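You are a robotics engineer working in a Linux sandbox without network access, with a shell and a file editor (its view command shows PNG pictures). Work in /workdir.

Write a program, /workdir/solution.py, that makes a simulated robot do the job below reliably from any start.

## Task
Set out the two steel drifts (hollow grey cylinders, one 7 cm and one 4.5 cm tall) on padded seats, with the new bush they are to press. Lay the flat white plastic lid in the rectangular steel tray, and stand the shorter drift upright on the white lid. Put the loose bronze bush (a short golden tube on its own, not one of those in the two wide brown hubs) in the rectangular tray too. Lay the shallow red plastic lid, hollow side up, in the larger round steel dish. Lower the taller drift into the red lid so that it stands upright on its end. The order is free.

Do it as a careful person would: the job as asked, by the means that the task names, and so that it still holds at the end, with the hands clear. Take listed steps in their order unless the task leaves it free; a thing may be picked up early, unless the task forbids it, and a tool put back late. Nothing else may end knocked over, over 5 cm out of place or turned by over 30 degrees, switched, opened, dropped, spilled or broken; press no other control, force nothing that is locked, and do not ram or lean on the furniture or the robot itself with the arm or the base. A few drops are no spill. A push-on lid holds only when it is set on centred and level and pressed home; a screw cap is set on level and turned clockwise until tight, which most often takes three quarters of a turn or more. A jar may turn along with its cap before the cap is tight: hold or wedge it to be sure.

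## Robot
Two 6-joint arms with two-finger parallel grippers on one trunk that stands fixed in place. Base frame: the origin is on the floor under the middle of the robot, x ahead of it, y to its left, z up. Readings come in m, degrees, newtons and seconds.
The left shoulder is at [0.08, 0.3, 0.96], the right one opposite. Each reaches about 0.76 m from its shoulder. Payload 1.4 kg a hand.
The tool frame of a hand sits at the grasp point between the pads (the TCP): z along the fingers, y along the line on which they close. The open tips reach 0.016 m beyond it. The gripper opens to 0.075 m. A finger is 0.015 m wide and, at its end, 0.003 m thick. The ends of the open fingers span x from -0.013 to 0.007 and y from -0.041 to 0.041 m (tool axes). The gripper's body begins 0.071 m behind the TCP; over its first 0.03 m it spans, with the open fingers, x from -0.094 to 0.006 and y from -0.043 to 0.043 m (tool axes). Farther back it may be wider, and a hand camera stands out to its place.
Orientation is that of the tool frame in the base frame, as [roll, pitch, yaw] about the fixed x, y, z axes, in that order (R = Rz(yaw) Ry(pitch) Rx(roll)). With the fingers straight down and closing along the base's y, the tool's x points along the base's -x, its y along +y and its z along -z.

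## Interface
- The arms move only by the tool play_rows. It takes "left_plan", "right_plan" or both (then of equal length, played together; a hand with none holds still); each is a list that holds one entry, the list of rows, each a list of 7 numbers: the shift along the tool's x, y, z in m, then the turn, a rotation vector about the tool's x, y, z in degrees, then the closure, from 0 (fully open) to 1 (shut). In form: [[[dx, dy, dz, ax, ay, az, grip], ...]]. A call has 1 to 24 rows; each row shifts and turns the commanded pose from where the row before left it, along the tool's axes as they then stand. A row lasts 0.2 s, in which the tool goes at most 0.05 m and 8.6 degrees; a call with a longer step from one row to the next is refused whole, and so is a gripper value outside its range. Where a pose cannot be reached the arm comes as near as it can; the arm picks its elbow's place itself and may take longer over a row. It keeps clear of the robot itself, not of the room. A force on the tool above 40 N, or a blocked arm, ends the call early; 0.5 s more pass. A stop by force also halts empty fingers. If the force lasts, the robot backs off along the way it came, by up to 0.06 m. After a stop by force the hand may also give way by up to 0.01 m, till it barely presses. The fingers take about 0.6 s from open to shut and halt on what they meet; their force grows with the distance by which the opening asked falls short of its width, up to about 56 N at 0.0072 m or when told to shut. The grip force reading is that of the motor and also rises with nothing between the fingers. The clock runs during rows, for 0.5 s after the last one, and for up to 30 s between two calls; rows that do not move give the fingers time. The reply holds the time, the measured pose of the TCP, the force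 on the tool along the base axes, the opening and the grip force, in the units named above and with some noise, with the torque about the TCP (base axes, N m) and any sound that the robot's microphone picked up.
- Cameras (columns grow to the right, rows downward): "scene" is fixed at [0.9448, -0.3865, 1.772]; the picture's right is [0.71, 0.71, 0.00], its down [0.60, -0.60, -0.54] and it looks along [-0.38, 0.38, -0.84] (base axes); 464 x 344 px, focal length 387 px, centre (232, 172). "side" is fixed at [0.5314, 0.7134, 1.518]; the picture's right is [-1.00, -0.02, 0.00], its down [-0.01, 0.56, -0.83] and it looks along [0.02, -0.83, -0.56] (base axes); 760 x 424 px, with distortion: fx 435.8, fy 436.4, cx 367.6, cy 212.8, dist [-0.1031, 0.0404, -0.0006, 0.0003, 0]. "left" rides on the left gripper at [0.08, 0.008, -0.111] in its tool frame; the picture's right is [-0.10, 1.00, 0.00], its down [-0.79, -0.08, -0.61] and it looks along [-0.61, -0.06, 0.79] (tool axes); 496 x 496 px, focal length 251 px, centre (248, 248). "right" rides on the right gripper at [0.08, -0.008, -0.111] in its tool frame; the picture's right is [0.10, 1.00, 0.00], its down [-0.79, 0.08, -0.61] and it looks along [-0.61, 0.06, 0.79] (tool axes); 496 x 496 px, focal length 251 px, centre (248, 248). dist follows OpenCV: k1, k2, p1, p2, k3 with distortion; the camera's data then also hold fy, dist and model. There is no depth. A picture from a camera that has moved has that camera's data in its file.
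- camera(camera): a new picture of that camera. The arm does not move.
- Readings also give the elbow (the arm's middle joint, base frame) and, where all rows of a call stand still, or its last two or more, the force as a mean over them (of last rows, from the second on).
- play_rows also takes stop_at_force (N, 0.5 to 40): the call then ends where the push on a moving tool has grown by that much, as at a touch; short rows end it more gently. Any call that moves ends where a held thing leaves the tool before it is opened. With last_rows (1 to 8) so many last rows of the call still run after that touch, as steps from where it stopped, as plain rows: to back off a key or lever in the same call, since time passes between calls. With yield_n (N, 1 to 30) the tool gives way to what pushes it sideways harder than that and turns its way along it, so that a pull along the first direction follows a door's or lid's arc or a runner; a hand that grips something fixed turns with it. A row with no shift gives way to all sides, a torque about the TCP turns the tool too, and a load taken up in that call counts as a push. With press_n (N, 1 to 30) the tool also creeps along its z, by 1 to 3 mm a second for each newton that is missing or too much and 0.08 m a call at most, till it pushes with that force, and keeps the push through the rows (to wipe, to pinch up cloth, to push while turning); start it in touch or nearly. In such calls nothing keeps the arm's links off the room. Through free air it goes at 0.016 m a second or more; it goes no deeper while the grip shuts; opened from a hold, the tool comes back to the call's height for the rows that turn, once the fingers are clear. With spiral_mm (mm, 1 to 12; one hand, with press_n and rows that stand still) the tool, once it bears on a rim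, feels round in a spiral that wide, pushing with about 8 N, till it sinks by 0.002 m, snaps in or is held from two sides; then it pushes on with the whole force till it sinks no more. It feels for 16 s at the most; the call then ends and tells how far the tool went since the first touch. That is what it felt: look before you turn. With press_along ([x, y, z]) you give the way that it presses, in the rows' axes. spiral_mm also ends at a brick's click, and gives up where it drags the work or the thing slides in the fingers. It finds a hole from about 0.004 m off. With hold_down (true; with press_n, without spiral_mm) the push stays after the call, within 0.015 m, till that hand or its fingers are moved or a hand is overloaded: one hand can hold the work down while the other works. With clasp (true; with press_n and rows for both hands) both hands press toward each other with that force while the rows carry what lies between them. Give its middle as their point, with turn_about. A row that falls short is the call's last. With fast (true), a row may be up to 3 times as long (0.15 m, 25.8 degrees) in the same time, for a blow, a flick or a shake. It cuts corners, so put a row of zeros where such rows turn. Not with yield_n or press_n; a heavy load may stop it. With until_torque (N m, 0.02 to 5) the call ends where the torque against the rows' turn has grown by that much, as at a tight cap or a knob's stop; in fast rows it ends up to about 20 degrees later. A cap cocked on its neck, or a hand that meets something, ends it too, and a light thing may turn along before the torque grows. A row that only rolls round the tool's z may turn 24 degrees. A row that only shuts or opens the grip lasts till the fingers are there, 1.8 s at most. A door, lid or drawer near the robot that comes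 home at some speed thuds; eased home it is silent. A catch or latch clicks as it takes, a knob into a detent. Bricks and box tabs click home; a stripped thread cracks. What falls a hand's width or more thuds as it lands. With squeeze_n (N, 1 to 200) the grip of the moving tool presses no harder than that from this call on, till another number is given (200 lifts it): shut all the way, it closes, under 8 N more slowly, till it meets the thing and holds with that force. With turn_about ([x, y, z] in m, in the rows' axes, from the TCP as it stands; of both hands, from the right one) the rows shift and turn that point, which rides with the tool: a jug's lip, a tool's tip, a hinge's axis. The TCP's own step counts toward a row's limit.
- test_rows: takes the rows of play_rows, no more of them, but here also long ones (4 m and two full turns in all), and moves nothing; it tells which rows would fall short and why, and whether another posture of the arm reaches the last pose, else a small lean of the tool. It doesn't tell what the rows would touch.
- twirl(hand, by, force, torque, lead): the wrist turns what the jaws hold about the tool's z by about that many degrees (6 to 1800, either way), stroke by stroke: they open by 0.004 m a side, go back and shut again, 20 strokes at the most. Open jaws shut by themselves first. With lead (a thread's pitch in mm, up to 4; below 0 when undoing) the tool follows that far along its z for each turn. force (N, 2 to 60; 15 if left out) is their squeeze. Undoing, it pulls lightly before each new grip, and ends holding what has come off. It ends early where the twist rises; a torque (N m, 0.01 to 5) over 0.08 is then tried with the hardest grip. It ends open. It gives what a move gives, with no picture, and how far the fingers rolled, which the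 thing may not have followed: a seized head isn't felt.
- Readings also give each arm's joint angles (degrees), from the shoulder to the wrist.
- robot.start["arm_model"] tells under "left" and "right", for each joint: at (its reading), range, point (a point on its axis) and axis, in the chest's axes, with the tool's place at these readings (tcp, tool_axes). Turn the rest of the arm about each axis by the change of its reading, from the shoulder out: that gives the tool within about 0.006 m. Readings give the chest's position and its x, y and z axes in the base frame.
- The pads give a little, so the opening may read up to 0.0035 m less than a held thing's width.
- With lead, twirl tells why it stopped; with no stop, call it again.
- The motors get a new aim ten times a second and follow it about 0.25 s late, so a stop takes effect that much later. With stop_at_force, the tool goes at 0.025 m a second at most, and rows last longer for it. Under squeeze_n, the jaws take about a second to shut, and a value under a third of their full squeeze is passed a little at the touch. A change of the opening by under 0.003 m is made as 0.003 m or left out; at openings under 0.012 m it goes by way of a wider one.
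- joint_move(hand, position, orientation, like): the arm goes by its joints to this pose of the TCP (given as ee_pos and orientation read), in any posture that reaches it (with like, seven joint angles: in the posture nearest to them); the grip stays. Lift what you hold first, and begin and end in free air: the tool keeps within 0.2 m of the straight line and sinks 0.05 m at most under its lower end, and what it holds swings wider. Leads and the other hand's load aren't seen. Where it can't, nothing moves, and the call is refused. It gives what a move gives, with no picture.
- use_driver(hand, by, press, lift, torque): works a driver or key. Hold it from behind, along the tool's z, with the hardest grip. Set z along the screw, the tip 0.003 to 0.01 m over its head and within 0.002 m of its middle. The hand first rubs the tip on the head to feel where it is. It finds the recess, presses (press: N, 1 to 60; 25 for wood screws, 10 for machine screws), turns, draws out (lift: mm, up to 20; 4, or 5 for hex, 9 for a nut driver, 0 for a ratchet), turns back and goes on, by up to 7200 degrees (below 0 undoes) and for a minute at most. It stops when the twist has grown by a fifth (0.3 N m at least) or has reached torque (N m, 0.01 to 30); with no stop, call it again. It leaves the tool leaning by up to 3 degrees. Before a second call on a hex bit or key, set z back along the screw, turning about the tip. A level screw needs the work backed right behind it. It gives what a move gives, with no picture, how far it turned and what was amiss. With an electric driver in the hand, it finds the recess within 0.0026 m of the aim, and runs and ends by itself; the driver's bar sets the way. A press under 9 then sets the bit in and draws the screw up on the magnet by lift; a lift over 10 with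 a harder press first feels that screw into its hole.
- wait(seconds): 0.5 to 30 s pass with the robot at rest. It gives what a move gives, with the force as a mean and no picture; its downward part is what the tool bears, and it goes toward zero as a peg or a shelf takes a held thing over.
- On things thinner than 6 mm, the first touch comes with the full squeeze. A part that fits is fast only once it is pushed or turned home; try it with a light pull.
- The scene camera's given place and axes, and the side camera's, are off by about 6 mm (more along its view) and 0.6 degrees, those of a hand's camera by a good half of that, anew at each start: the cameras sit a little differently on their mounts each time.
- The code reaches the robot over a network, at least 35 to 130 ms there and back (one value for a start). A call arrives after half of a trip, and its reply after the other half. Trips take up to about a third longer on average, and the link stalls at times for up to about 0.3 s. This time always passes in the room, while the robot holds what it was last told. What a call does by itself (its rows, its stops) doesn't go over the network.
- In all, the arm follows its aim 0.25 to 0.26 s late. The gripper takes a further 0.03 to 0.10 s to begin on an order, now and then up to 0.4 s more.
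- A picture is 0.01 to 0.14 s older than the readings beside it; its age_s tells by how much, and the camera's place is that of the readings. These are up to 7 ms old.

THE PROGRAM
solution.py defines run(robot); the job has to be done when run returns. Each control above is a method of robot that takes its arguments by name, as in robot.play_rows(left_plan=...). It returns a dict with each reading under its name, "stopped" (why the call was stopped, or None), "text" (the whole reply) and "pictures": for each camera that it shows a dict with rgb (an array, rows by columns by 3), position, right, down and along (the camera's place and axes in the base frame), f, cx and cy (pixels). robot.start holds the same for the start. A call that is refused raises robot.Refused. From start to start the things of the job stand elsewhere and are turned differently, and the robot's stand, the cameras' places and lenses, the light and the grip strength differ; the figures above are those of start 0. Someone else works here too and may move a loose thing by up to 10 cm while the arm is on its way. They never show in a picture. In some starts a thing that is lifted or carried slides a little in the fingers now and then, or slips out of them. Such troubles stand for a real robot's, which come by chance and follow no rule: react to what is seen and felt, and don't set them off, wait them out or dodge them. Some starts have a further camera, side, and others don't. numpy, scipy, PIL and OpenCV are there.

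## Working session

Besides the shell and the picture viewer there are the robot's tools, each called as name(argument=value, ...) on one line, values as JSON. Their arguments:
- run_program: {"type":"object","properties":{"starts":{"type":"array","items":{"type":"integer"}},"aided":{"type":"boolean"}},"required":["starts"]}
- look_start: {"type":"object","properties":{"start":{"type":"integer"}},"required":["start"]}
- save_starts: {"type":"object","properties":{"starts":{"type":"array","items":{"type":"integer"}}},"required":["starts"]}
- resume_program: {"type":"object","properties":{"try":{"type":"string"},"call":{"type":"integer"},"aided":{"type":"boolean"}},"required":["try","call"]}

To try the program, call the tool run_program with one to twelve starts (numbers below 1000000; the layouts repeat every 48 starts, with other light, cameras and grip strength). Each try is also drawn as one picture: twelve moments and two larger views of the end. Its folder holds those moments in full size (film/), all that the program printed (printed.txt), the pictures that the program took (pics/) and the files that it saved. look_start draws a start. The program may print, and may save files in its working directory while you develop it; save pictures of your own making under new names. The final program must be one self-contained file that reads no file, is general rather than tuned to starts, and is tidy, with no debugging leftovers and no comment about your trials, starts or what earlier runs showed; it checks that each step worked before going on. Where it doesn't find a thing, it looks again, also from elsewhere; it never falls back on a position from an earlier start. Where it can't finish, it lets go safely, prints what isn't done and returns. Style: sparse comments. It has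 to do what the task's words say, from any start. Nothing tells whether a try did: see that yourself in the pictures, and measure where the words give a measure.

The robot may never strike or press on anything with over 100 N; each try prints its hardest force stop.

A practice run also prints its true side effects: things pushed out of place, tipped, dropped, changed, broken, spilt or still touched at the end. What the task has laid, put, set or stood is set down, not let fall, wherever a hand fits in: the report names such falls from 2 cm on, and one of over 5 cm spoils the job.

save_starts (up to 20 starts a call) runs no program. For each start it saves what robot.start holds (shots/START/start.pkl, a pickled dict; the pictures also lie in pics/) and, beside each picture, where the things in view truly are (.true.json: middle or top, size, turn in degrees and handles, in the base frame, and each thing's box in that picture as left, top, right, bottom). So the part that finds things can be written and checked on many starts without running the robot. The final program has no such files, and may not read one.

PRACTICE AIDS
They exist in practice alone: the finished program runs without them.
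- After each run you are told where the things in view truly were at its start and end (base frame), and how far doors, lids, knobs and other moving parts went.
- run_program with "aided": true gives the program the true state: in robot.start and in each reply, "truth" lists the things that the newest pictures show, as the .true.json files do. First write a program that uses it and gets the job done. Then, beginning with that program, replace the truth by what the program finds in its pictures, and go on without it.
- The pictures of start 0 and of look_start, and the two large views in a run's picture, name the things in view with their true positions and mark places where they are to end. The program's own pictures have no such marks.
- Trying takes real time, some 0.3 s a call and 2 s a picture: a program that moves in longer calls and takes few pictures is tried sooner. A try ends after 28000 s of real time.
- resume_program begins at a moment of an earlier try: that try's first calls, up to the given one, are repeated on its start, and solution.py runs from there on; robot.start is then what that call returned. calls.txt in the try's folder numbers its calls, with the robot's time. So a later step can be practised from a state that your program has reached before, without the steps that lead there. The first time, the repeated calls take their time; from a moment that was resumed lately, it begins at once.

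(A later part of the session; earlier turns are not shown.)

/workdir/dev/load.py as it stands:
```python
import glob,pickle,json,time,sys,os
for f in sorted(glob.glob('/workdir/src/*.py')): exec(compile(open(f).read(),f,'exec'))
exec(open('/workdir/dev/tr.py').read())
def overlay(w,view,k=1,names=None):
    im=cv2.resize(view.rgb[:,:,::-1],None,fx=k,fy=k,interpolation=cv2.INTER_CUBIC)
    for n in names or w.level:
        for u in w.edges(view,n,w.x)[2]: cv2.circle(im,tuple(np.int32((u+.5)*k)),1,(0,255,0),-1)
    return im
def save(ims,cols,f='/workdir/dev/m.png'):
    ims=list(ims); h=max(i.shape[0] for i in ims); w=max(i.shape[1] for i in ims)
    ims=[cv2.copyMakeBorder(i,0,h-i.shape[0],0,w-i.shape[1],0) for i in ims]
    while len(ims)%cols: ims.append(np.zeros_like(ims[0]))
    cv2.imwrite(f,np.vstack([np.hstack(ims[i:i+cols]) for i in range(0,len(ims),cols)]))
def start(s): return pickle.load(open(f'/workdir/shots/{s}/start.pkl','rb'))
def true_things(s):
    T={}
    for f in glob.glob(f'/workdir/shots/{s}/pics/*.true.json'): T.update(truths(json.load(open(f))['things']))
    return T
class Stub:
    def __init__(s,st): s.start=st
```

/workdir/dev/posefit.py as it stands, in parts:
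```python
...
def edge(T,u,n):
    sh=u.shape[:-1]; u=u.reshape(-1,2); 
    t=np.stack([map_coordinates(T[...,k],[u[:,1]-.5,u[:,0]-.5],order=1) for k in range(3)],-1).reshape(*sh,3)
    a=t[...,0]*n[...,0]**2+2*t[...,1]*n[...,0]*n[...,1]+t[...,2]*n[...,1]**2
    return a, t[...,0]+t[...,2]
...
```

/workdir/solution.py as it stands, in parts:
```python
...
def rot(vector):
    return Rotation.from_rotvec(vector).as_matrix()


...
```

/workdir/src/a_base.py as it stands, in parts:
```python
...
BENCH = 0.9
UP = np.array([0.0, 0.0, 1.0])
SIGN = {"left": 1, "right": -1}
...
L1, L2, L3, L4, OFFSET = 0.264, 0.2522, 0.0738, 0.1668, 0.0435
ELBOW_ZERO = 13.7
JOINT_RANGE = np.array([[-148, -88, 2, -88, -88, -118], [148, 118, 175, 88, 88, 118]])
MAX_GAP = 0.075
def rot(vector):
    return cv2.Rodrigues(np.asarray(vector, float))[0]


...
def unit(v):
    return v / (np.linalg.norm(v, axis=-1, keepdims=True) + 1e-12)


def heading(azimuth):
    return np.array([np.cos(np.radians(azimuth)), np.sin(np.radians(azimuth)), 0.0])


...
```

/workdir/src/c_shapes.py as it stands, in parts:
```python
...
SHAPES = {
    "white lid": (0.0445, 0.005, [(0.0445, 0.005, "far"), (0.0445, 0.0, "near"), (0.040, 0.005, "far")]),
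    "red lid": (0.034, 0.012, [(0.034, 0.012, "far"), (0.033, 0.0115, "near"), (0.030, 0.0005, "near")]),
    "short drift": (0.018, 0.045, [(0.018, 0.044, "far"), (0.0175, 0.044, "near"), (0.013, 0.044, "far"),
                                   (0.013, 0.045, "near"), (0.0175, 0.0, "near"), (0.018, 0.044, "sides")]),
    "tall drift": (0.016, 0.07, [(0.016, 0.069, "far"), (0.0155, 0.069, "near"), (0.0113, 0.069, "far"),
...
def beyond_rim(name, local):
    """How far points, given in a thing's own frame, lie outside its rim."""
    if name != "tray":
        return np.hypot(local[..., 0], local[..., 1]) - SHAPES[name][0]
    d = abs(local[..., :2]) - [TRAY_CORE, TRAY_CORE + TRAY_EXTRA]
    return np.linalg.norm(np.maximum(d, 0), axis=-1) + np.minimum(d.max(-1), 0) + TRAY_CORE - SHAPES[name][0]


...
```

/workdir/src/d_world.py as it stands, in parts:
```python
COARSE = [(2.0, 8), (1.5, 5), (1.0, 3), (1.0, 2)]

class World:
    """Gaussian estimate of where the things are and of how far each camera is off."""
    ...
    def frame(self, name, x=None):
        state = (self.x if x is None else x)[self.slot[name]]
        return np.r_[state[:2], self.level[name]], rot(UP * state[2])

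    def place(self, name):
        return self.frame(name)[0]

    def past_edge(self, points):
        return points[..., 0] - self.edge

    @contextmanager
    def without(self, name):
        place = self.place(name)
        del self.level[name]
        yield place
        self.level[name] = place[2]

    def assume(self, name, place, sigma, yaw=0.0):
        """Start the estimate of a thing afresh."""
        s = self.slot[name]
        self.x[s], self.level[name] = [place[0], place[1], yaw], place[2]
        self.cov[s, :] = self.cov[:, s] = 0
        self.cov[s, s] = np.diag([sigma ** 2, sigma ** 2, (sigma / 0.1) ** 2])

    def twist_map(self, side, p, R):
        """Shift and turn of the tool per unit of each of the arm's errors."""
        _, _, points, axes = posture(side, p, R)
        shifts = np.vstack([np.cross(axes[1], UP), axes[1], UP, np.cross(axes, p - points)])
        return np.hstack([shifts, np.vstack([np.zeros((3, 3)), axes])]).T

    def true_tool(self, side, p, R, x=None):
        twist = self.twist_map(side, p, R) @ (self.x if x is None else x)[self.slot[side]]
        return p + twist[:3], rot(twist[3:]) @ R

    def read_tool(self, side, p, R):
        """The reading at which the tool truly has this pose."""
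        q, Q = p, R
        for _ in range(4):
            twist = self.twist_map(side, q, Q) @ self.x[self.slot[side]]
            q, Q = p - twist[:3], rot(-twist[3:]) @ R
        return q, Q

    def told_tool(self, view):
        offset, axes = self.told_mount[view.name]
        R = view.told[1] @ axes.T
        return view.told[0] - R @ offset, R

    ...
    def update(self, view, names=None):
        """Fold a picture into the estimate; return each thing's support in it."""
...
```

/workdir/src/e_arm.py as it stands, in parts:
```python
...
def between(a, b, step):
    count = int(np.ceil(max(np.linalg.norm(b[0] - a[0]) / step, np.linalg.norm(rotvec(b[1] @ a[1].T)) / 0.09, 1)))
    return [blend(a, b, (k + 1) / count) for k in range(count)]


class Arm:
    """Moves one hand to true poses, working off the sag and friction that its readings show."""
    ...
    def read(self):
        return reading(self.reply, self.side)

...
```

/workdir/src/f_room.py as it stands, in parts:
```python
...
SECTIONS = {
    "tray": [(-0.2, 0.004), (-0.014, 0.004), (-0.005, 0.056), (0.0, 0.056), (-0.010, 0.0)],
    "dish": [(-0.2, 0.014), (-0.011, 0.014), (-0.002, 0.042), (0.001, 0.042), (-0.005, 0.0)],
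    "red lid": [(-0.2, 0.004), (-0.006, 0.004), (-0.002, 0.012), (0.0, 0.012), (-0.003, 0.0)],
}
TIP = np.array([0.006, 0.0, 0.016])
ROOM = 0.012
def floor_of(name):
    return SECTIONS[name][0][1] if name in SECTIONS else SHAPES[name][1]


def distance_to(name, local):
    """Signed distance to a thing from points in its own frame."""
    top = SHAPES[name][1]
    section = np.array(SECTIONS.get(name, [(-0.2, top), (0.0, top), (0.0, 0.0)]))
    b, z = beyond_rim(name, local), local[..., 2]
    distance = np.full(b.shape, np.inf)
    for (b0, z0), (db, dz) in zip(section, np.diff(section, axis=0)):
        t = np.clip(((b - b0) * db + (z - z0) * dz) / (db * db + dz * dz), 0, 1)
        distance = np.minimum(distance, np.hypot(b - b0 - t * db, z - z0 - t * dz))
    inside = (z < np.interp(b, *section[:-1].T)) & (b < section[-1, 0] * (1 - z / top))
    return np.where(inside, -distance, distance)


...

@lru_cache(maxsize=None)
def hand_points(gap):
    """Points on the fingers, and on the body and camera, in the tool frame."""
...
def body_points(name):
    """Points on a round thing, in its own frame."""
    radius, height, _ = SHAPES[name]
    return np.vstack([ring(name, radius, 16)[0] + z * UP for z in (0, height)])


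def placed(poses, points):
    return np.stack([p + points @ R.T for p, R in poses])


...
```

```bash
cd /workdir; cat > dev/tr.py <<'EOF'
def truths(T):
    out={}
    for t in T:
        if t['name']=='steel parts tray' and 'top' in t and 'tray' not in out: out['tray']=(np.r_[t['top'][:2],.9],np.radians((t.get('yaw',0)+180)%180-90),0,np.array(t['top']))
        if 'centre' not in t or 'size' not in t: continue
        n={'tub lid':'white lid','red lid':'red lid','spare bronze bush':'bush','steel parts dish':'dish','steel parts tray':'tray'}.get(t['name'])
        if t['name']=='bush drift': n='tall drift' if max(t['size'])>0.06 else 'short drift'
        if n: out[n]=(np.r_[t['centre'][:2],t['foot_top_z'][0]],np.radians((t.get('yaw',0)+180)%180-90) if n=='tray' else 0.0,t.get('tilt'),np.array(t['centre']))
    return out
EOF
python3 - <<'EOF'
s=open('/workdir/src/a_base.py').read()
s=s[:s.index('def heading')]+'''def dot(a, b):
    return (a * b).sum(-1)


def heading(azimuth):
    return np.stack([np.cos(np.radians(azimuth)), np.sin(np.radians(azimuth)), np.zeros(np.shape(azimuth))], -1)


def attitude(azimuth, tilt, roll=0.0):
    """Tool axes for fingers that lean `tilt` degrees from straight down toward `azimuth`."""
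    return (rot(UP * np.radians(azimuth)) @ rot([0, -np.radians(tilt), 0])
            @ np.diag([-1.0, 1.0, -1.0]) @ rot(UP * np.radians(roll)))


def tilt_of(R):
    return np.degrees(np.arccos(np.clip(-R[..., 2, 2], -1, 1)))


def arm_base(side):
    return np.array([0.06, 0.3 * SIGN[side], 0.96])


def bearing(side, point):
    way = point - arm_base(side)
    return np.degrees(np.arctan2(way[..., 1], way[..., 0]))


def posture(side, p, R):
    """Joint angles (degrees), stretch left in the arm (m), and the joints' points and axes."""
    x, y, z = np.moveaxis(R, -1, 0)
    wrist = p - L4 * z - OFFSET * x
    yaw = bearing(side, wrist)
    out, across = heading(yaw), heading(yaw + 90)

    def in_plane(angle):
        return np.sin(angle)[..., None] * out + np.cos(angle)[..., None] * UP

    pitch = np.arctan2(dot(z, out), -z[..., 2])
    swing = np.arcsin(np.clip(dot(z, across), -1, 1))
    shoulder, hinge = arm_base(side) + 0.02 * out, wrist - L3 * in_plane(np.pi - pitch)
    r, h = dot(hinge - shoulder, out), (hinge - shoulder)[..., 2]
    bend = np.arccos(np.clip((r * r + h * h - L1 * L1 - L2 * L2) / (2 * L1 * L2), -1, 1))
    lean = np.arctan2(r, h) - np.arctan2(L2 * np.sin(bend), L1 + L2 * np.cos(bend))
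    normal = in_plane(np.pi / 2 - pitch)
    roll = np.arctan2(dot(y, normal), -dot(x, normal))
    angles = np.degrees(np.stack([np.radians(yaw), lean, bend, np.pi - pitch - lean - bend, swing, roll], -1))
    points = np.stack([arm_base(side) + 0 * out, shoulder, shoulder + L1 * in_plane(lean), hinge, wrist, wrist], -2)
    axes = np.stack([UP + 0 * out, across, across, across, normal, z], -2)
    return angles + [0, 0, ELBOW_ZERO, -ELBOW_ZERO, 0, 0], L1 + L2 - np.hypot(r, h), points, axes


'''
s=s.replace('''    return cv2.Rodrigues(np.asarray(vector, float))[0]
''','''    return Rotation.from_rotvec(vector).as_matrix()
''')
open('/workdir/src/a_base.py','w').write(s)
s=open('/workdir/src/d_world.py').read()
a=s.index('    def twist_map'); b=s.index('    def told_tool')
s=s[:a]+'''    def twist_map(self, side, p, R):
        """Shift and turn of the tool per unit of each of the arm's errors."""
        _, _, points, axes = posture(side, p, R)
        along = np.stack([np.cross(axes[..., 1, :], UP), axes[..., 1, :], axes[..., 0, :]], -2)
        return np.block([[along, 0 * along], [np.cross(axes, p[..., None, :] - points), axes]]).swapaxes(-1, -2)

    def true_tool(self, side, p, R, x=None):
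        twist = self.twist_map(side, p, R) @ (self.x if x is None else x)[self.slot[side]]
        return p + twist[:3], rot(twist[3:]) @ R

    def read_tool(self, side, p, R):
        """The reading at which the tool truly has this pose."""
        q, Q = p, R
        for _ in range(3):
            twist = self.twist_map(side, q, Q) @ self.x[self.slot[side]]
            q, Q = p - twist[..., :3], rot(-twist[..., 3:]) @ R
        return q, Q

'''+s[b:]
open('/workdir/src/d_world.py','w').write(s)

s=open('/workdir/src/f_room.py').read()
a=s.index('def distance_to'); b=s.index('@lru_cache')
s=s[:a]+'''def distance_to(name, b, z):
    """Signed distance to a thing's wall from points that lie b beyond its rim and z over its foot."""
    top = SHAPES[name][1]
    section = np.array(SECTIONS.get(name, [(-0.2, top), (0.0, top), (0.0, 0.0)]))
    walls = section[name in SECTIONS:]
    distance = np.full(b.shape, np.inf)
    for (b0, z0), (db, dz) in zip(walls, np.diff(walls, axis=0)):
        t = np.clip(((b - b0) * db + (z - z0) * dz) / (db * db + dz * dz), 0, 1)
        distance = np.minimum(distance, np.hypot(b - b0 - t * db, z - z0 - t * dz))
    inside = (z < np.interp(b, *section[:-1].T) - 0.001) & (b < section[-1, 0] * (1 - z / top))
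    return np.where(inside, -distance, distance)


def clearance(world, points, ignore=()):
    """Least distance to the things from each set of points."""
    distance = np.full(points.shape[:-1], 0.03)
    for name in set(world.level) - set(ignore):
        origin, axes = world.frame(name)
        radius, top, _ = SHAPES[name]
        near = points[..., 2] < origin[2] + top + 0.03
        for k in (0, 1):
            near &= abs(points[..., k] - origin[k]) < 1.3 * radius + 0.03
        local = (points[near] - origin) @ axes
        distance[near] = np.minimum(distance[near], distance_to(name, beyond_rim(name, local), local[:, 2]))
    return distance.min(-1)


def bench_clearance(world, points):
    ahead, above = world.past_edge(points), points[..., 2] - BENCH
    return np.where(ahead > 0, above, np.hypot(ahead, np.maximum(above, 0))).min(-1)


'''+s[b:]
a=s.index('def placed')
s=s[:a]+'''def placed(pose, points):
    return pose[0][..., None, :] + points @ pose[1].swapaxes(-1, -2)


def reach(arm, pose):
    """How much stretch and joint travel (as a length) the arm has left at true poses."""
    angles, slack, _, _ = posture(arm.side, *arm.world.read_tool(arm.side, *pose))
    travel = np.minimum(angles - JOINT_RANGE[0], JOINT_RANGE[1] - angles).min(-1)
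    return np.minimum(np.minimum(slack - 0.001, posture(arm.side, *pose)[1]), 0.003 * (travel - 2))


def raised(arm, pose, height):
    """The pose at another height, drawn back toward the shoulder if it is out of reach there."""
    p, R = np.r_[pose[0][:2], height], pose[1]
    for _ in range(3):
        short = 0.005 - min(posture(arm.side, *q)[1] for q in ((p, R), arm.world.read_tool(arm.side, p, R)))
        if short <= 0.0005:
            break
        p = p - short * heading(bearing(arm.side, p))
    return p, R


def room(world, pose, gap, load=None, ignore=()):
    """Clearance of the hand and its load (points in the tool frame) at true poses."""
    fingers, body = (placed(pose, points) for points in hand_points(round(gap, 3)))
    parts = [clearance(world, fingers, ignore), clearance(world, body), bench_clearance(world, body)]
    return np.min(parts if load is None else parts + [clearance(world, placed(pose, load), ignore)], 0)


def room_along(world, path, gap, load=None, ignore=()):
    poses = [path[0]] + [pose for a, b in zip(path, path[1:]) for pose in between(a, b, 0.012)]
    return room(world, stacked(poses), gap, load, ignore).min()


def stacked(poses):
    return np.array([p for p, _ in poses]), np.array([R for _, R in poses])


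'''
open('/workdir/src/f_room.py','w').write(s)
EOF
cat > src/g_plan.py <<'EOF'
# How upright things are held: fingertip height over the foot and lead past the axis, opening to
# take and to leave, squeeze, how far the thing may lean when set down, and from how high it may be let go.
Grip = namedtuple("Grip", "height lead take leave squeeze lean drops")
GRIPS = {
    "bush": Grip(0.007, 0.002, 0.055, 0.038, 25, 9, (0, 0.005, 0.01)),
    "red lid": Grip(0.003, 0.002, 0.075, 0.075, 10, 12, (0, 0.005, 0.01)),
    "short drift": Grip(0.023, 0.005, 0.075, 0.060, 200, 3, (0,)),
    "tall drift": Grip(0.044, 0.005, 0.075, 0.060, 200, 3, (0,)),
}
TILTS = range(40, 74, 3)
SWINGS = (0, 8, -8, 16, -16, 25, -25, 40, -40)
OVERHEAD = 0.975


def choose(arm, candidates, gap, path_margin, ignore=()):
    """The (score, pose) with the most room and reach for its cost, out of (cost, pose) pairs."""
    costs, poses = np.array([c for c, _ in candidates]), stacked([pose for _, pose in candidates])
    above = shifted(poses, 0.015 * UP)
    bound = np.minimum(np.minimum(reach(arm, poses) + 0.003, reach(arm, above) + 0.005), ROOM)
    able = bound > -0.002
    bound[able] = np.minimum(bound[able], room(arm.world, (poses[0][able], poses[1][able]), gap, ignore=ignore))
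    winner = -1.0, None
    for k in np.argsort(costs - bound)[:40]:
        if bound[k] - costs[k] <= winner[0] + 0.0003:
            break
        pose = candidates[k][1]
        winner = max(winner, (min(bound[k], path_margin(pose)) - costs[k], pose), key=lambda w: w[0])
    return winner


def shifted(pose, shift):
    return pose[0] + shift, pose[1]


def overhead(arm, pose, load=None):
    """The pose lifted until the hand and its load are above everything."""
    points = np.vstack(hand_points(MAX_GAP) + (() if load is None else (load,)))
    return raised(arm, pose, max(pose[0][2], OVERHEAD - (points @ pose[1][2]).min()))


def run_up(pose):
    return shifted(pose, 0.012 * UP - 0.035 * pose[1][:, 2])


def holding(name, foot, azimuth, tilt):
    R, grip = attitude(azimuth, tilt), GRIPS[name]
    return foot + grip.height * UP + grip.lead * heading(azimuth) - R @ TIP, R


def in_tool(pose, foot):
    """An upright thing's frame in the tool frame."""
    return (foot - pose[0]) @ pose[1], pose[1].T


def load_points(name, held):
    return placed(held, body_points(name))


def plan_take(arm, name, tilt):
    foot, gap = arm.world.place(name), GRIPS[name].take

    def path_margin(pose):
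        path = [overhead(arm, run_up(pose)), run_up(pose), pose, overhead(arm, pose)]
        return room_along(arm.world, path, gap, ignore=[name])

    ahead = bearing(arm.side, foot)
    candidates = [(abs(swing) * 5e-5, holding(name, foot, ahead + swing, tilt)) for swing in SWINGS + (60, -60)]
    return choose(arm, candidates, gap, path_margin, [name])


def plan_set(arm, name, held, spots, tilts):
    """The pose that stands a held thing on one of the spots, given as (cost, place)."""
    grip, load = GRIPS[name], load_points(name, held)
    ahead = bearing(arm.side, np.mean([spot for _, spot in spots], 0))
    candidates = []
    for tilt, swing in product(tilts, SWINGS):
        R = attitude(ahead + swing, tilt)
        lean = np.degrees(np.arccos(min(1, R[2] @ held[1][:, 2])))
        offset = np.r_[(R @ held[0])[:2], (load @ R[2]).min()]
        candidates += [(cost + abs(swing) * 5e-5 + 0.002 * lean / grip.lean + 0.3 * drop, (spot + drop * UP - offset, R))
                       for (cost, spot), drop in product(spots, grip.drops)]

    def path_margin(pose):
        return min(room_along(arm.world, [overhead(arm, pose, load), shifted(pose, 0.015 * UP)], grip.leave, load),
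                   room_along(arm.world, [pose, run_up(pose), overhead(arm, run_up(pose))], grip.leave))

    return choose(arm, candidates, grip.leave, path_margin)


def spots_on(world, name, seat):
    """Where a thing may stand on its seat, each place with a cost."""
    origin, axes = world.frame(seat)
    origin = origin + floor_of(seat) * UP
    if seat == "tray":
        spots = origin + np.mgrid[-0.03:0.03:7j, -0.054:0.054:10j, 0:0:1j].reshape(3, -1).T @ axes.T
        feet = spots[:, None] + body_points(name) + 0.002 * UP
        gaps = clearance(world, feet)
        return [(0.5 * max(0, ROOM - gap), spot) for gap, spot in zip(gaps, spots) if gap > 0.005]
    play, price = {"white lid": (0.016, 0.15), "dish": (0.021, 0.1), "red lid": (0.004, 0.6)}[seat]
    ways = [heading(a) * r for r in (play / 2, play) for a in range(0, 360, 45)]
    return [(price * np.linalg.norm(way), origin + way) for way in [np.zeros(3)] + ways]


def plan_carry(arm, name, spots):
    """The best (score, pose) to take a thing such that it can also be set down."""
    winner = -1.0, None
    for tilt in sorted(TILTS, key=lambda t: abs(t - 49)):
        cost = abs(tilt - 49) * 5e-5
        score, pose = plan_take(arm, name, tilt) if ROOM - cost > winner[0] else winner
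        if score - cost > max(winner[0], -0.005):
            tilts = [t for t in TILTS if 0 <= t - tilt <= GRIPS[name].lean]
            with arm.world.without(name) as foot:
                score = min(score, plan_set(arm, name, in_tool(pose, foot), spots, tilts)[0])
            winner = max(winner, (score - cost, pose), key=lambda w: w[0])
    return winner


EOF
cat > /tmp/t2.py <<'EOF'
exec(open('/workdir/dev/load.py').read())
st=start(0); w=World(st); A={s:Arm(Stub(st),w,s) for s in SIGN}
for s in eval(sys.argv[2]):
    T=true_things(s); w.level={}
    for n,t in T.items(): w.assume(n,t[0],.0005,t[1])
    w.edge=T['tray'][0][0]-.2; out=[]; t0=time.time()
    w.assume('white lid',T['tray'][0]+[.012,float(sys.argv[1]),.004],.0005)
    for n,seat,side in (('bush','tray','right'),('short drift','white lid','right'),('red lid','dish','left'),('tall drift','red lid','left')):
        arm=A[side]; sp=spots_on(w,n,seat); sc,pose=plan_carry(arm,n,sp)
        if pose is None: out.append(n+' NONE'); continue
        tilt=round(tilt_of(pose[1]))
        with w.without(n) as foot:
            held=in_tool(pose,foot); s2,p2=plan_set(arm,n,held,sp,[t for t in TILTS if abs(t-tilt)<=GRIPS[n].lean])
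        f=p2[0]+p2[1]@held[0]; w.assume(n,f,.0005); e=(f-w.place(seat)-floor_of(seat)*UP)*1e3; w.level[n]=sp[0][1][2]
        out.append('%s %4.1f/%4.1f %d>%d [%.0f %.0f %.0f]'%(n[0],sc*1e3,s2*1e3,tilt,round(tilt_of(p2[1])),*e))
    print('%2d'%s,T['tray'][0][:2],'|'.join(out),'%.0fs'%(time.time()-t0),flush=True)
EOF
timeout 550 python3 /tmp/t2.py 0.02 'range(0,48,2)'
```

```text
 0 [ 0.73 -0.18] b  2.2/ 2.4 52>52 [-10 -42 10]|s 11.4/12.0 61>61 [0 0 0]|r  0.8/ 0.9 52>64 [-7 7 17]|t 11.1/12.0 67>67 [0 0 0] 2s
 2 [ 0.68 -0.13] b  6.4/ 6.7 43>43 [-20 -42 10]|s 10.6/12.0 52>52 [0 0 0]|r 10.4/10.6 46>49 [0 0 2]|t 11.7/12.0 55>55 [0 0 0] 3s
 4 [ 0.68 -0.13] b  6.4/ 6.7 43>43 [-20 -42 10]|s 11.8/12.0 52>52 [0 0 0]|r 10.4/10.6 46>49 [0 0 2]|t 11.7/12.0 55>55 [0 0 0] 3s
 6 [ 0.73 -0.13] b  0.4/ 0.4 49>49 [-20 -42 5]|s  9.4/10.0 61>61 [-8 0 0]|r  5.2/ 5.2 49>61 [0 0 12]|t 11.1/12.0 67>67 [0 0 0] 3s
 8 [ 0.68 -0.03] b  1.8/ 2.0 46>46 [-20 -42 5]|s 11.4/12.0 61>61 [0 0 0]|r 11.7/12.0 43>43 [0 0 0]|t 12.0/12.0 49>49 [0 0 0] 2s
10 [ 0.68 -0.13] b  6.4/ 6.7 43>43 [-20 -42 10]|s 11.7/12.0 55>55 [0 0 0]|r 10.4/10.6 46>49 [0 0 2]|t 11.7/12.0 55>55 [0 0 0] 3s
12 [ 0.73 -0.13] b  0.4/ 0.4 49>49 [-20 -42 5]|s  9.4/10.0 61>61 [-8 0 0]|r  7.4/ 7.5 52>61 [0 0 15]|t 11.1/12.0 67>67 [0 0 0] 2s
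14 [ 0.68 -0.13] b  6.4/ 6.7 43>43 [-20 -42 10]|s 11.8/12.0 52>52 [0 0 0]|r  8.8/ 8.8 49>52 [0 0 7]|t 11.8/12.0 52>52 [0 0 0] 3s
16 [ 0.73 -0.18] b  2.2/ 2.4 52>52 [-10 -42 10]|s 11.4/12.0 61>61 [0 0 0]|r  1.2/ 1.4 52>64 [0 11 17]|t 10.9/12.0 70>70 [0 0 0] 4s
18 [ 0.68 -0.13] b  6.4/ 6.7 43>43 [-20 -42 10]|s 11.8/12.0 52>52 [0 0 0]|r  9.6/ 9.6 49>52 [0 0 7]|t 11.7/12.0 55>55 [0 0 0] 3s
20 [ 0.68 -0.18] b  7.8/ 8.3 40>40 [-20 -42 10]|s 11.8/12.0 52>52 [0 0 0]|r 10.7/11.0 43>49 [0 0 4]|t 11.7/12.0 55>55 [0 0 0] 2s
22 [ 0.68 -0.13] b  6.4/ 6.7 43>43 [-20 -42 10]|s 11.8/12.0 52>52 [0 0 0]|r  9.9/10.2 43>49 [0 0 4]|t 11.8/12.0 52>52 [0 0 0] 2s
24 [ 0.73 -0.08] b -1.6/-1.4 52>52 [-20 -42 10]|s  3.5/ 4.2 64>64 [-8 0 0]|r  5.0/ 5.0 49>58 [-7 7 15]|t 11.4/12.0 61>61 [0 0 0] 4s
26 [ 0.68 -0.13] b  6.4/ 6.7 43>43 [-20 -42 10]|s 11.8/12.0 52>52 [0 0 0]|r  9.5/ 9.8 43>52 [0 0 5]|t 11.5/12.0 58>58 [0 0 0] 1s
28 [ 0.73 -0.18] b  2.2/ 2.4 52>52 [-10 -42 10]|s 11.4/12.0 61>61 [0 0 0]|r  6.9/ 6.9 49>61 [0 0 12]|t 11.1/12.0 67>67 [0 0 0] 4s
30 [ 0.73 -0.08] b -1.6/-1.4 52>52 [-20 -42 10]|s  3.5/ 4.2 64>64 [-8 0 0]|r  7.9/ 7.9 49>55 [0 0 9]|t 11.4/12.0 61>61 [0 0 0] 3s
32 [ 0.68 -0.13] b  6.4/ 6.7 43>43 [-20 -42 10]|s 11.8/12.0 52>52 [0 0 0]|r 11.2/11.4 46>46 [0 0 0]|t 12.0/12.0 49>49 [0 0 0] 3s
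34 [ 0.68 -0.13] b  6.4/ 6.7 43>43 [-20 -42 10]|s 11.4/12.0 52>52 [0 0 0]|r 11.7/12.0 43>43 [0 0 0]|t 12.0/12.0 49>49 [0 0 0] 2s
36 [ 0.58 -0.13] b  7.4/ 7.9 40>40 [-20 -42 10]|s 12.0/12.0 49>49 [0 0 0]|r 11.7/12.0 43>43 [0 0 0]|t 12.0/12.0 49>49 [0 0 0] 2s
38 [ 0.68 -0.13] b  6.4/ 6.7 43>43 [-20 -42 10]|s 10.0/10.0 49>52 [0 0 1]|r 10.4/10.6 46>49 [0 0 2]|t 11.7/12.0 55>55 [0 0 0] 2s
40 [ 0.68 -0.08] b  4.3/ 4.6 43>43 [-20 -42 5]|s 11.5/12.0 58>58 [0 0 0]|r 11.6/11.7 46>46 [0 0 0]|t 12.0/12.0 49>49 [0 0 0] 2s
42 [ 0.68 -0.13] b  6.4/ 6.7 43>43 [-20 -42 10]|s 11.8/12.0 52>52 [0 0 0]|r 10.4/10.6 46>49 [0 0 2]|t 11.7/12.0 55>55 [0 0 0] 2s
44 [ 0.68 -0.13] b  6.4/ 6.7 43>43 [-20 -42 10]|s 11.8/12.0 52>52 [0 0 0]|r 10.7/11.0 43>49 [0 0 4]|t 11.7/12.0 55>55 [0 0 0] 2s
46 [ 0.68 -0.03] b  1.8/ 2.0 46>46 [-20 -42 5]|s 11.4/12.0 61>61 [0 0 0]|r 11.7/12.0 43>43 [0 0 0]|t 12.0/12.0 49>49 [0 0 0] 2s
```

```bash
cd /workdir; sed -i 's/"bush": Grip(0.007, 0.002, 0.055, 0.038/"bush": Grip(0.008, 0.002, 0.055, 0.035/' src/g_plan.py
python3 - <<'EOF'
s=open('/workdir/src/g_plan.py').read()
s=s.replace('''        return min(room_along(arm.world, [overhead(arm, pose, load), shifted(pose, 0.015 * UP)], grip.leave, load),
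                   room_along(arm.world, [pose, run_up(pose), overhead(arm, run_up(pose))], grip.leave))

    return choose(arm, candidates, grip.leave, path_margin)''','''        down, away = [overhead(arm, pose, load), shifted(pose, 0.015 * UP)], [pose, run_up(pose), overhead(arm, run_up(pose))]
        return min(room_along(arm.world, down, grip.leave, load, flat), room_along(arm.world, away, grip.leave, None, flat))

    flat = ["white lid"]
    return choose(arm, candidates, grip.leave, path_margin, flat)''')
s=s.replace("-0.054:0.054:10j","-0.054:0.054:13j")
open('/workdir/src/g_plan.py','w').write(s)
EOF
for y in 0.028 -0.028; do python3 /tmp/t2.py $y '(0,2,6,8,24,36,40)' | cut -c1-84; done
```

```text
 0 [ 0.73 -0.18] b  6.7/ 6.9 52>58 [10 -45 11]|s 11.4/12.0 61>61 [0 0 0]|r  0.8/ 0.9
 2 [ 0.68 -0.13] b 10.6/10.8 52>52 [20 -45 0]|s 10.6/10.8 52>52 [-8 0 0]|r 10.4/10.6
 6 [ 0.73 -0.13] b  3.7/ 3.7 49>58 [10 -45 7]|s  8.5/ 9.1 61>61 [-11 -11 0]|r  5.2/ 
 8 [ 0.68 -0.03] b  6.0/ 6.3 55>55 [0 -45 10]|s 11.4/12.0 61>61 [0 -0 0]|r 11.7/12.0
24 [ 0.73 -0.08] b  1.6/ 1.7 52>58 [0 -45 6]|s  3.5/ 4.2 64>64 [-8 0 0]|r  5.0/ 5.0 
36 [ 0.58 -0.13] b 10.7/10.7 49>49 [20 -45 0]|s 12.0/12.0 49>49 [0 0 0]|r 11.7/12.0 
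40 [ 0.68 -0.08] b  9.7/ 9.7 49>52 [10 -45 1]|s 11.5/12.0 58>58 [0 0 0]|r 11.6/11.7 
 0 [ 0.73 -0.18] b  4.4/ 4.4 49>58 [10 45 7]|s 11.0/11.6 61>61 [0 0 0]|r  0.8/ 0.9 5
 2 [ 0.68 -0.13] b 10.5/10.5 49>52 [10 45 1]|s 10.8/10.8 49>49 [-6 6 0]|r 10.4/10.6 
 6 [ 0.73 -0.13] b  0.1/ 0.3 52>61 [10 45 12]|s  9.8/10.4 61>61 [-6 6 0]|r  5.2/ 5.2
 8 [ 0.68 -0.03] b  1.0/ 1.5 58>58 [10 45 5]|s 10.2/10.8 61>61 [0 0 0]|r 11.7/12.0 4
24 [ 0.73 -0.08] b -2.6/-2.3 55>55 [-20 36 0]|s  6.6/ 7.2 61>61 [-16 0 0]|r  5.0/ 5.
36 [ 0.58 -0.13] b 12.0/12.0 49>49 [20 45 0]|s 11.8/12.0 46>46 [0 0 0]|r 11.7/12.0 4
40 [ 0.68 -0.08] b  9.0/ 9.3 55>55 [10 45 5]|s 10.9/11.2 55>55 [0 0 0]|r 11.6/11.7 4
```

```bash
cd /workdir
cat >> src/g_plan.py <<'EOF'
HOOK_GAP, PINCH_GAP, SLIP_GAP = 0.05, 0.04, 0.012
LID_RADIUS, LID_INSET = SHAPES["white lid"][0], 0.017


def hook_lead(tilt):
    """How far beyond the white lid's middle the fingertips are when they bear on its far edge."""
    return np.sqrt(LID_RADIUS ** 2 - HOOK_GAP ** 2 / 4) + 0.004 * np.tan(np.radians(tilt))


def plan_hook(arm):
    """The pose behind the white lid from which it is drawn to the bench's edge, and the shift that does it."""
    world, lid = arm.world, arm.world.place("white lid")
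    candidates, ways = [], {}
    for azimuth, tilt in product(range(-50, 51, 10), range(30, 55, 4)):
        R, ahead = attitude(azimuth, tilt), heading(azimuth)
        way = (world.past_edge(lid) - LID_INSET) / ahead[0]
        pose = lid + (hook_lead(tilt) + 0.007) * ahead - R @ TIP, R
        candidates.append((abs(azimuth) * 8e-5 + abs(tilt - 42) * 5e-5, pose))
        ways[id(pose)] = -(way + 0.007) * ahead

    def path_margin(pose):
        end = shifted(pose, ways[id(pose)])
        trail = lid + np.linspace(0.4, 1, 8)[:, None, None] * ways[id(pose)] + body_points("white lid")
        return min(room_along(world, [overhead(arm, pose), pose, end], HOOK_GAP, ignore=["white lid"]),
                   clearance(world, trail, ["white lid"]).min() + 0.008)

    score, pose = choose(arm, candidates, HOOK_GAP, path_margin, ["white lid"])
    return score, pose, ways.get(id(pose))


def pinching(world, azimuth, tilt, roll):
    """The pose with one finger over and one under the overhanging part of the white lid."""
    lid, R, ahead = world.place("white lid"), attitude(azimuth, tilt, roll), heading(azimuth)
    fingers = hand_points(PINCH_GAP)[0] @ R.T
    low = fingers[fingers @ R[:, 1] * R[2, 1] < 0] + (LID_RADIUS - 0.004) * -ahead + lid
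    back = max(0, (world.past_edge(low).max() + 0.005) / ahead[0])
    return lid + 0.003 * UP - (LID_RADIUS - 0.004 + back) * ahead, R


def plan_pinch(arm):
    world, candidates = arm.world, []
    for azimuth, tilt, roll in product(range(-45, 46, 15), (84, 78, 72, 66), (90, -90)):
        pose = pinching(world, azimuth, tilt, roll)
        overlap = LID_RADIUS + TIP[2] - np.linalg.norm((pose[0] - world.place("white lid"))[:2])
        hinge = posture(arm.side, *backed(pose))[2][3]
        if overlap > 0.011 and np.hypot(max(0, hinge[0] - 0.14), max(0, hinge[2] - 0.94)) > 0.055:
            candidates.append((0.5 * (0.02 - overlap) + (84 - tilt) * 2e-4 + abs(azimuth) * 2e-5 + (roll < 0) * 0.001, pose))

    def path_margin(pose):
        path = [overhead(arm, backed(pose)), backed(pose), pose]
        return min(room_along(world, path, PINCH_GAP, ignore=["white lid"]), reach(arm, stacked(path)).min() + 0.007)

    return choose(arm, candidates, PINCH_GAP, path_margin, ["white lid"]) if candidates else (-1.0, None)


def backed(pose):
    return shifted(pose, -0.03 * unit(pose[1][:, 2] * [1, 1, 0]))


def plan_lay(arm, held):
    """The pose that rests the white lid's far edge on the tray's floor, leaving one end of the tray for the bush."""
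    world, load = arm.world, load_points("white lid", held)
    origin, axes = world.frame("tray")
    end = -np.sign((world.place("bush") - origin) @ axes[:, 1]) if world.seat("bush") == "tray" else 1
    candidates = []
    for azimuth, tilt, x in product(range(-16, 41, 8), range(43, 66, 3), (0.012, 0.005)):
        R = attitude(azimuth, tilt, 90 * np.sign(held[1][1, 2]) * -1)
        toe = origin + axes @ [x, 0.027 * end, floor_of("tray")] + LID_RADIUS * heading(azimuth)
        candidates.append(((65 - tilt) * 2e-4 + 0.1 * (0.012 - x), (toe - R @ held[0] - LID_RADIUS * R[:, 2], R)))

    def path_margin(pose):
        return min(room_along(world, [overhead(arm, pose, load), pose], SLIP_GAP),
                   room_along(world, [pose, slid_out(pose), overhead(arm, slid_out(pose))], SLIP_GAP))

    return choose(arm, candidates, SLIP_GAP, path_margin)


def slid_out(pose):
    return shifted(pose, 0.002 * UP - 0.028 * pose[1][:, 2])


EOF
python3 - <<'EOF'
s=open('/workdir/src/d_world.py').read()
s=s.replace('''    @contextmanager''','''    def surface(self, points, name):
        """Height of what a thing would stand on at these places."""
        height = np.full(points.shape[:-1], BENCH)
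        for other in CARRIERS[name]:
            if other in self.level:
                origin, axes = self.frame(other)
                over = beyond_rim(other, (points - origin) @ axes) < -0.004
                height = np.where(over, np.maximum(height, origin[2] + floor_of(other)), height)
        return height

    def seat(self, name):
        """The thing that this one stands on or in, if any."""
        for other in CARRIERS[name] if name in self.level else ():
            if other in self.level:
                origin, axes = self.frame(other)
                if abs(self.level[name] - origin[2] - floor_of(other)) < 0.001 and beyond_rim(other, (self.place(name) - origin) @ axes) < 0:
                    return other
        return None

    @contextmanager''')
s=s.replace('COARSE =','''CARRIERS = {name: ("tray", "dish", "white lid", "red lid") for name in SHAPES}
CARRIERS.update({"tray": (), "dish": (), "white lid": ("tray", "dish"), "red lid": ("tray", "dish")})
COARSE =''')
open('/workdir/src/d_world.py','w').write(s)
EOF
cat > /tmp/t3.py <<'EOF'
exec(open('/workdir/dev/load.py').read())
st=start(0); w=World(st); a=Arm(Stub(st),w,'right')
def d(p): return 'az%.0f t%.0f r%.0f'%(np.degrees(np.arctan2(p[1][1,2],p[1][0,2])),tilt_of(p[1]),p[1][2,1]*100)
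for s in eval(sys.argv[1]):
    T=true_things(s); w.level={}
    for n,t in T.items(): w.assume(n,t[0],.0005,t[1])
    w.edge=T['tray'][0][0]-.2; t0=time.time(); c=w.place('white lid')
    sc,p,way=plan_hook(a); o='%.3f %.3f hook %.1f %s'%(c[0]-w.edge,c[1]-T['tray'][0][1],sc*1e3,d(p))
    w.assume('white lid',c+way*(1-.007/np.linalg.norm(way)),.0005)
    sc,p=plan_pinch(a); o+=' | pinch %.1f %s'%(sc*1e3,d(p) if p else '')
    if p:
      up=np.sign(p[1][2,1]); dist=np.linalg.norm((w.place('white lid')-p[0])[:2]); o+=' ov %.0f'%((.0605-dist)*1e3)
      held=np.array([0,-up*.0025,dist]),np.array([[1,0,0],[0,0,up],[0,-up,0.]])
      del w.level['white lid']
      sc,p=plan_lay(a,held); o+=' | lay %.1f %s'%(sc*1e3,d(p))
    print(s,T['tray'][0][:2],o,'%.1fs'%(time.time()-t0))
EOF
sed -i 's/90 \* np.sign(held\[1\]\[1, 2\]) \* -1)/90 * np.sign(held[1][1, 2]))/' src/g_plan.py
python3 /tmp/t3.py 'range(0,48,3)'
```

```text
0 [ 0.73 -0.18] 0.052 -0.133 hook 12.0 az0 t42 r0 | pinch 11.3 az15 t84 r99 ov 20 | lay 9.4 az0 t52 r79 0.1s
3 [ 0.68 -0.13] 0.057 -0.115 hook 11.2 az-10 t42 r0 | pinch 10.5 az-15 t78 r98 ov 20 | lay 9.4 az0 t52 r79 0.1s
6 [ 0.73 -0.13] 0.050 -0.122 hook 12.0 az0 t42 r0 | pinch 10.8 az0 t78 r98 ov 20 | lay 9.4 az0 t52 r79 0.0s
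9 [ 0.73 -0.08] 0.058 -0.159 hook 12.0 az0 t42 r0 | pinch 10.8 az0 t78 r98 ov 20 | lay 5.5 az0 t52 r79 0.0s
12 [ 0.73 -0.13] 0.073 -0.159 hook 12.0 az0 t42 r0 | pinch 10.8 az0 t78 r98 ov 20 | lay 9.4 az0 t52 r79 0.1s
15 [ 0.68 -0.03] 0.047 -0.141 hook 12.0 az0 t42 r0 | pinch 10.8 az0 t78 r98 ov 20 | lay 9.4 az0 t52 r79 0.0s
18 [ 0.68 -0.13] 0.048 -0.115 hook 12.0 az0 t42 r0 | pinch 10.5 az-15 t78 r98 ov 20 | lay 9.4 az0 t52 r79 0.0s
21 [ 0.73 -0.18] 0.062 -0.084 hook 10.6 az10 t34 r0 | pinch 10.8 az0 t78 r98 ov 20 | lay 9.4 az0 t52 r79 0.1s
24 [ 0.73 -0.08] 0.054 -0.155 hook 12.0 az0 t42 r0 | pinch 10.8 az0 t78 r98 ov 20 | lay 5.5 az0 t52 r79 0.0s
27 [ 0.73 -0.13] 0.050 -0.100 hook 12.0 az0 t42 r0 | pinch 10.8 az0 t78 r98 ov 20 | lay 9.4 az0 t52 r79 0.0s
30 [ 0.73 -0.08] 0.052 -0.133 hook 12.0 az0 t42 r0 | pinch 10.8 az0 t78 r98 ov 20 | lay 5.5 az0 t52 r79 0.0s
33 [ 0.68 -0.03] 0.038 -0.103 hook 12.0 az0 t42 r0 | pinch 11.7 az-15 t84 r99 ov 20 | lay 9.4 az0 t52 r79 0.1s
36 [ 0.58 -0.13] 0.070 -0.120 hook 10.4 az-20 t42 r0 | pinch 8.3 az-15 t72 r-95 ov 20 | lay 9.4 az-8 t52 r-79 0.1s
39 [ 0.68 -0.18] 0.053 -0.159 hook 12.0 az0 t42 r0 | pinch 10.8 az0 t78 r98 ov 20 | lay 9.4 az0 t52 r79 0.0s
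42 [ 0.68 -0.13] 0.053 -0.133 hook 12.0 az0 t42 r0 | pinch 10.5 az15 t78 r98 ov 20 | lay 9.4 az0 t52 r79 0.1s
45 [ 0.73 -0.08] 0.051 -0.159 hook 12.0 az0 t42 r0 | pinch 10.8 az0 t78 r98 ov 20 | lay 5.5 az0 t52 r79 0.0s
```

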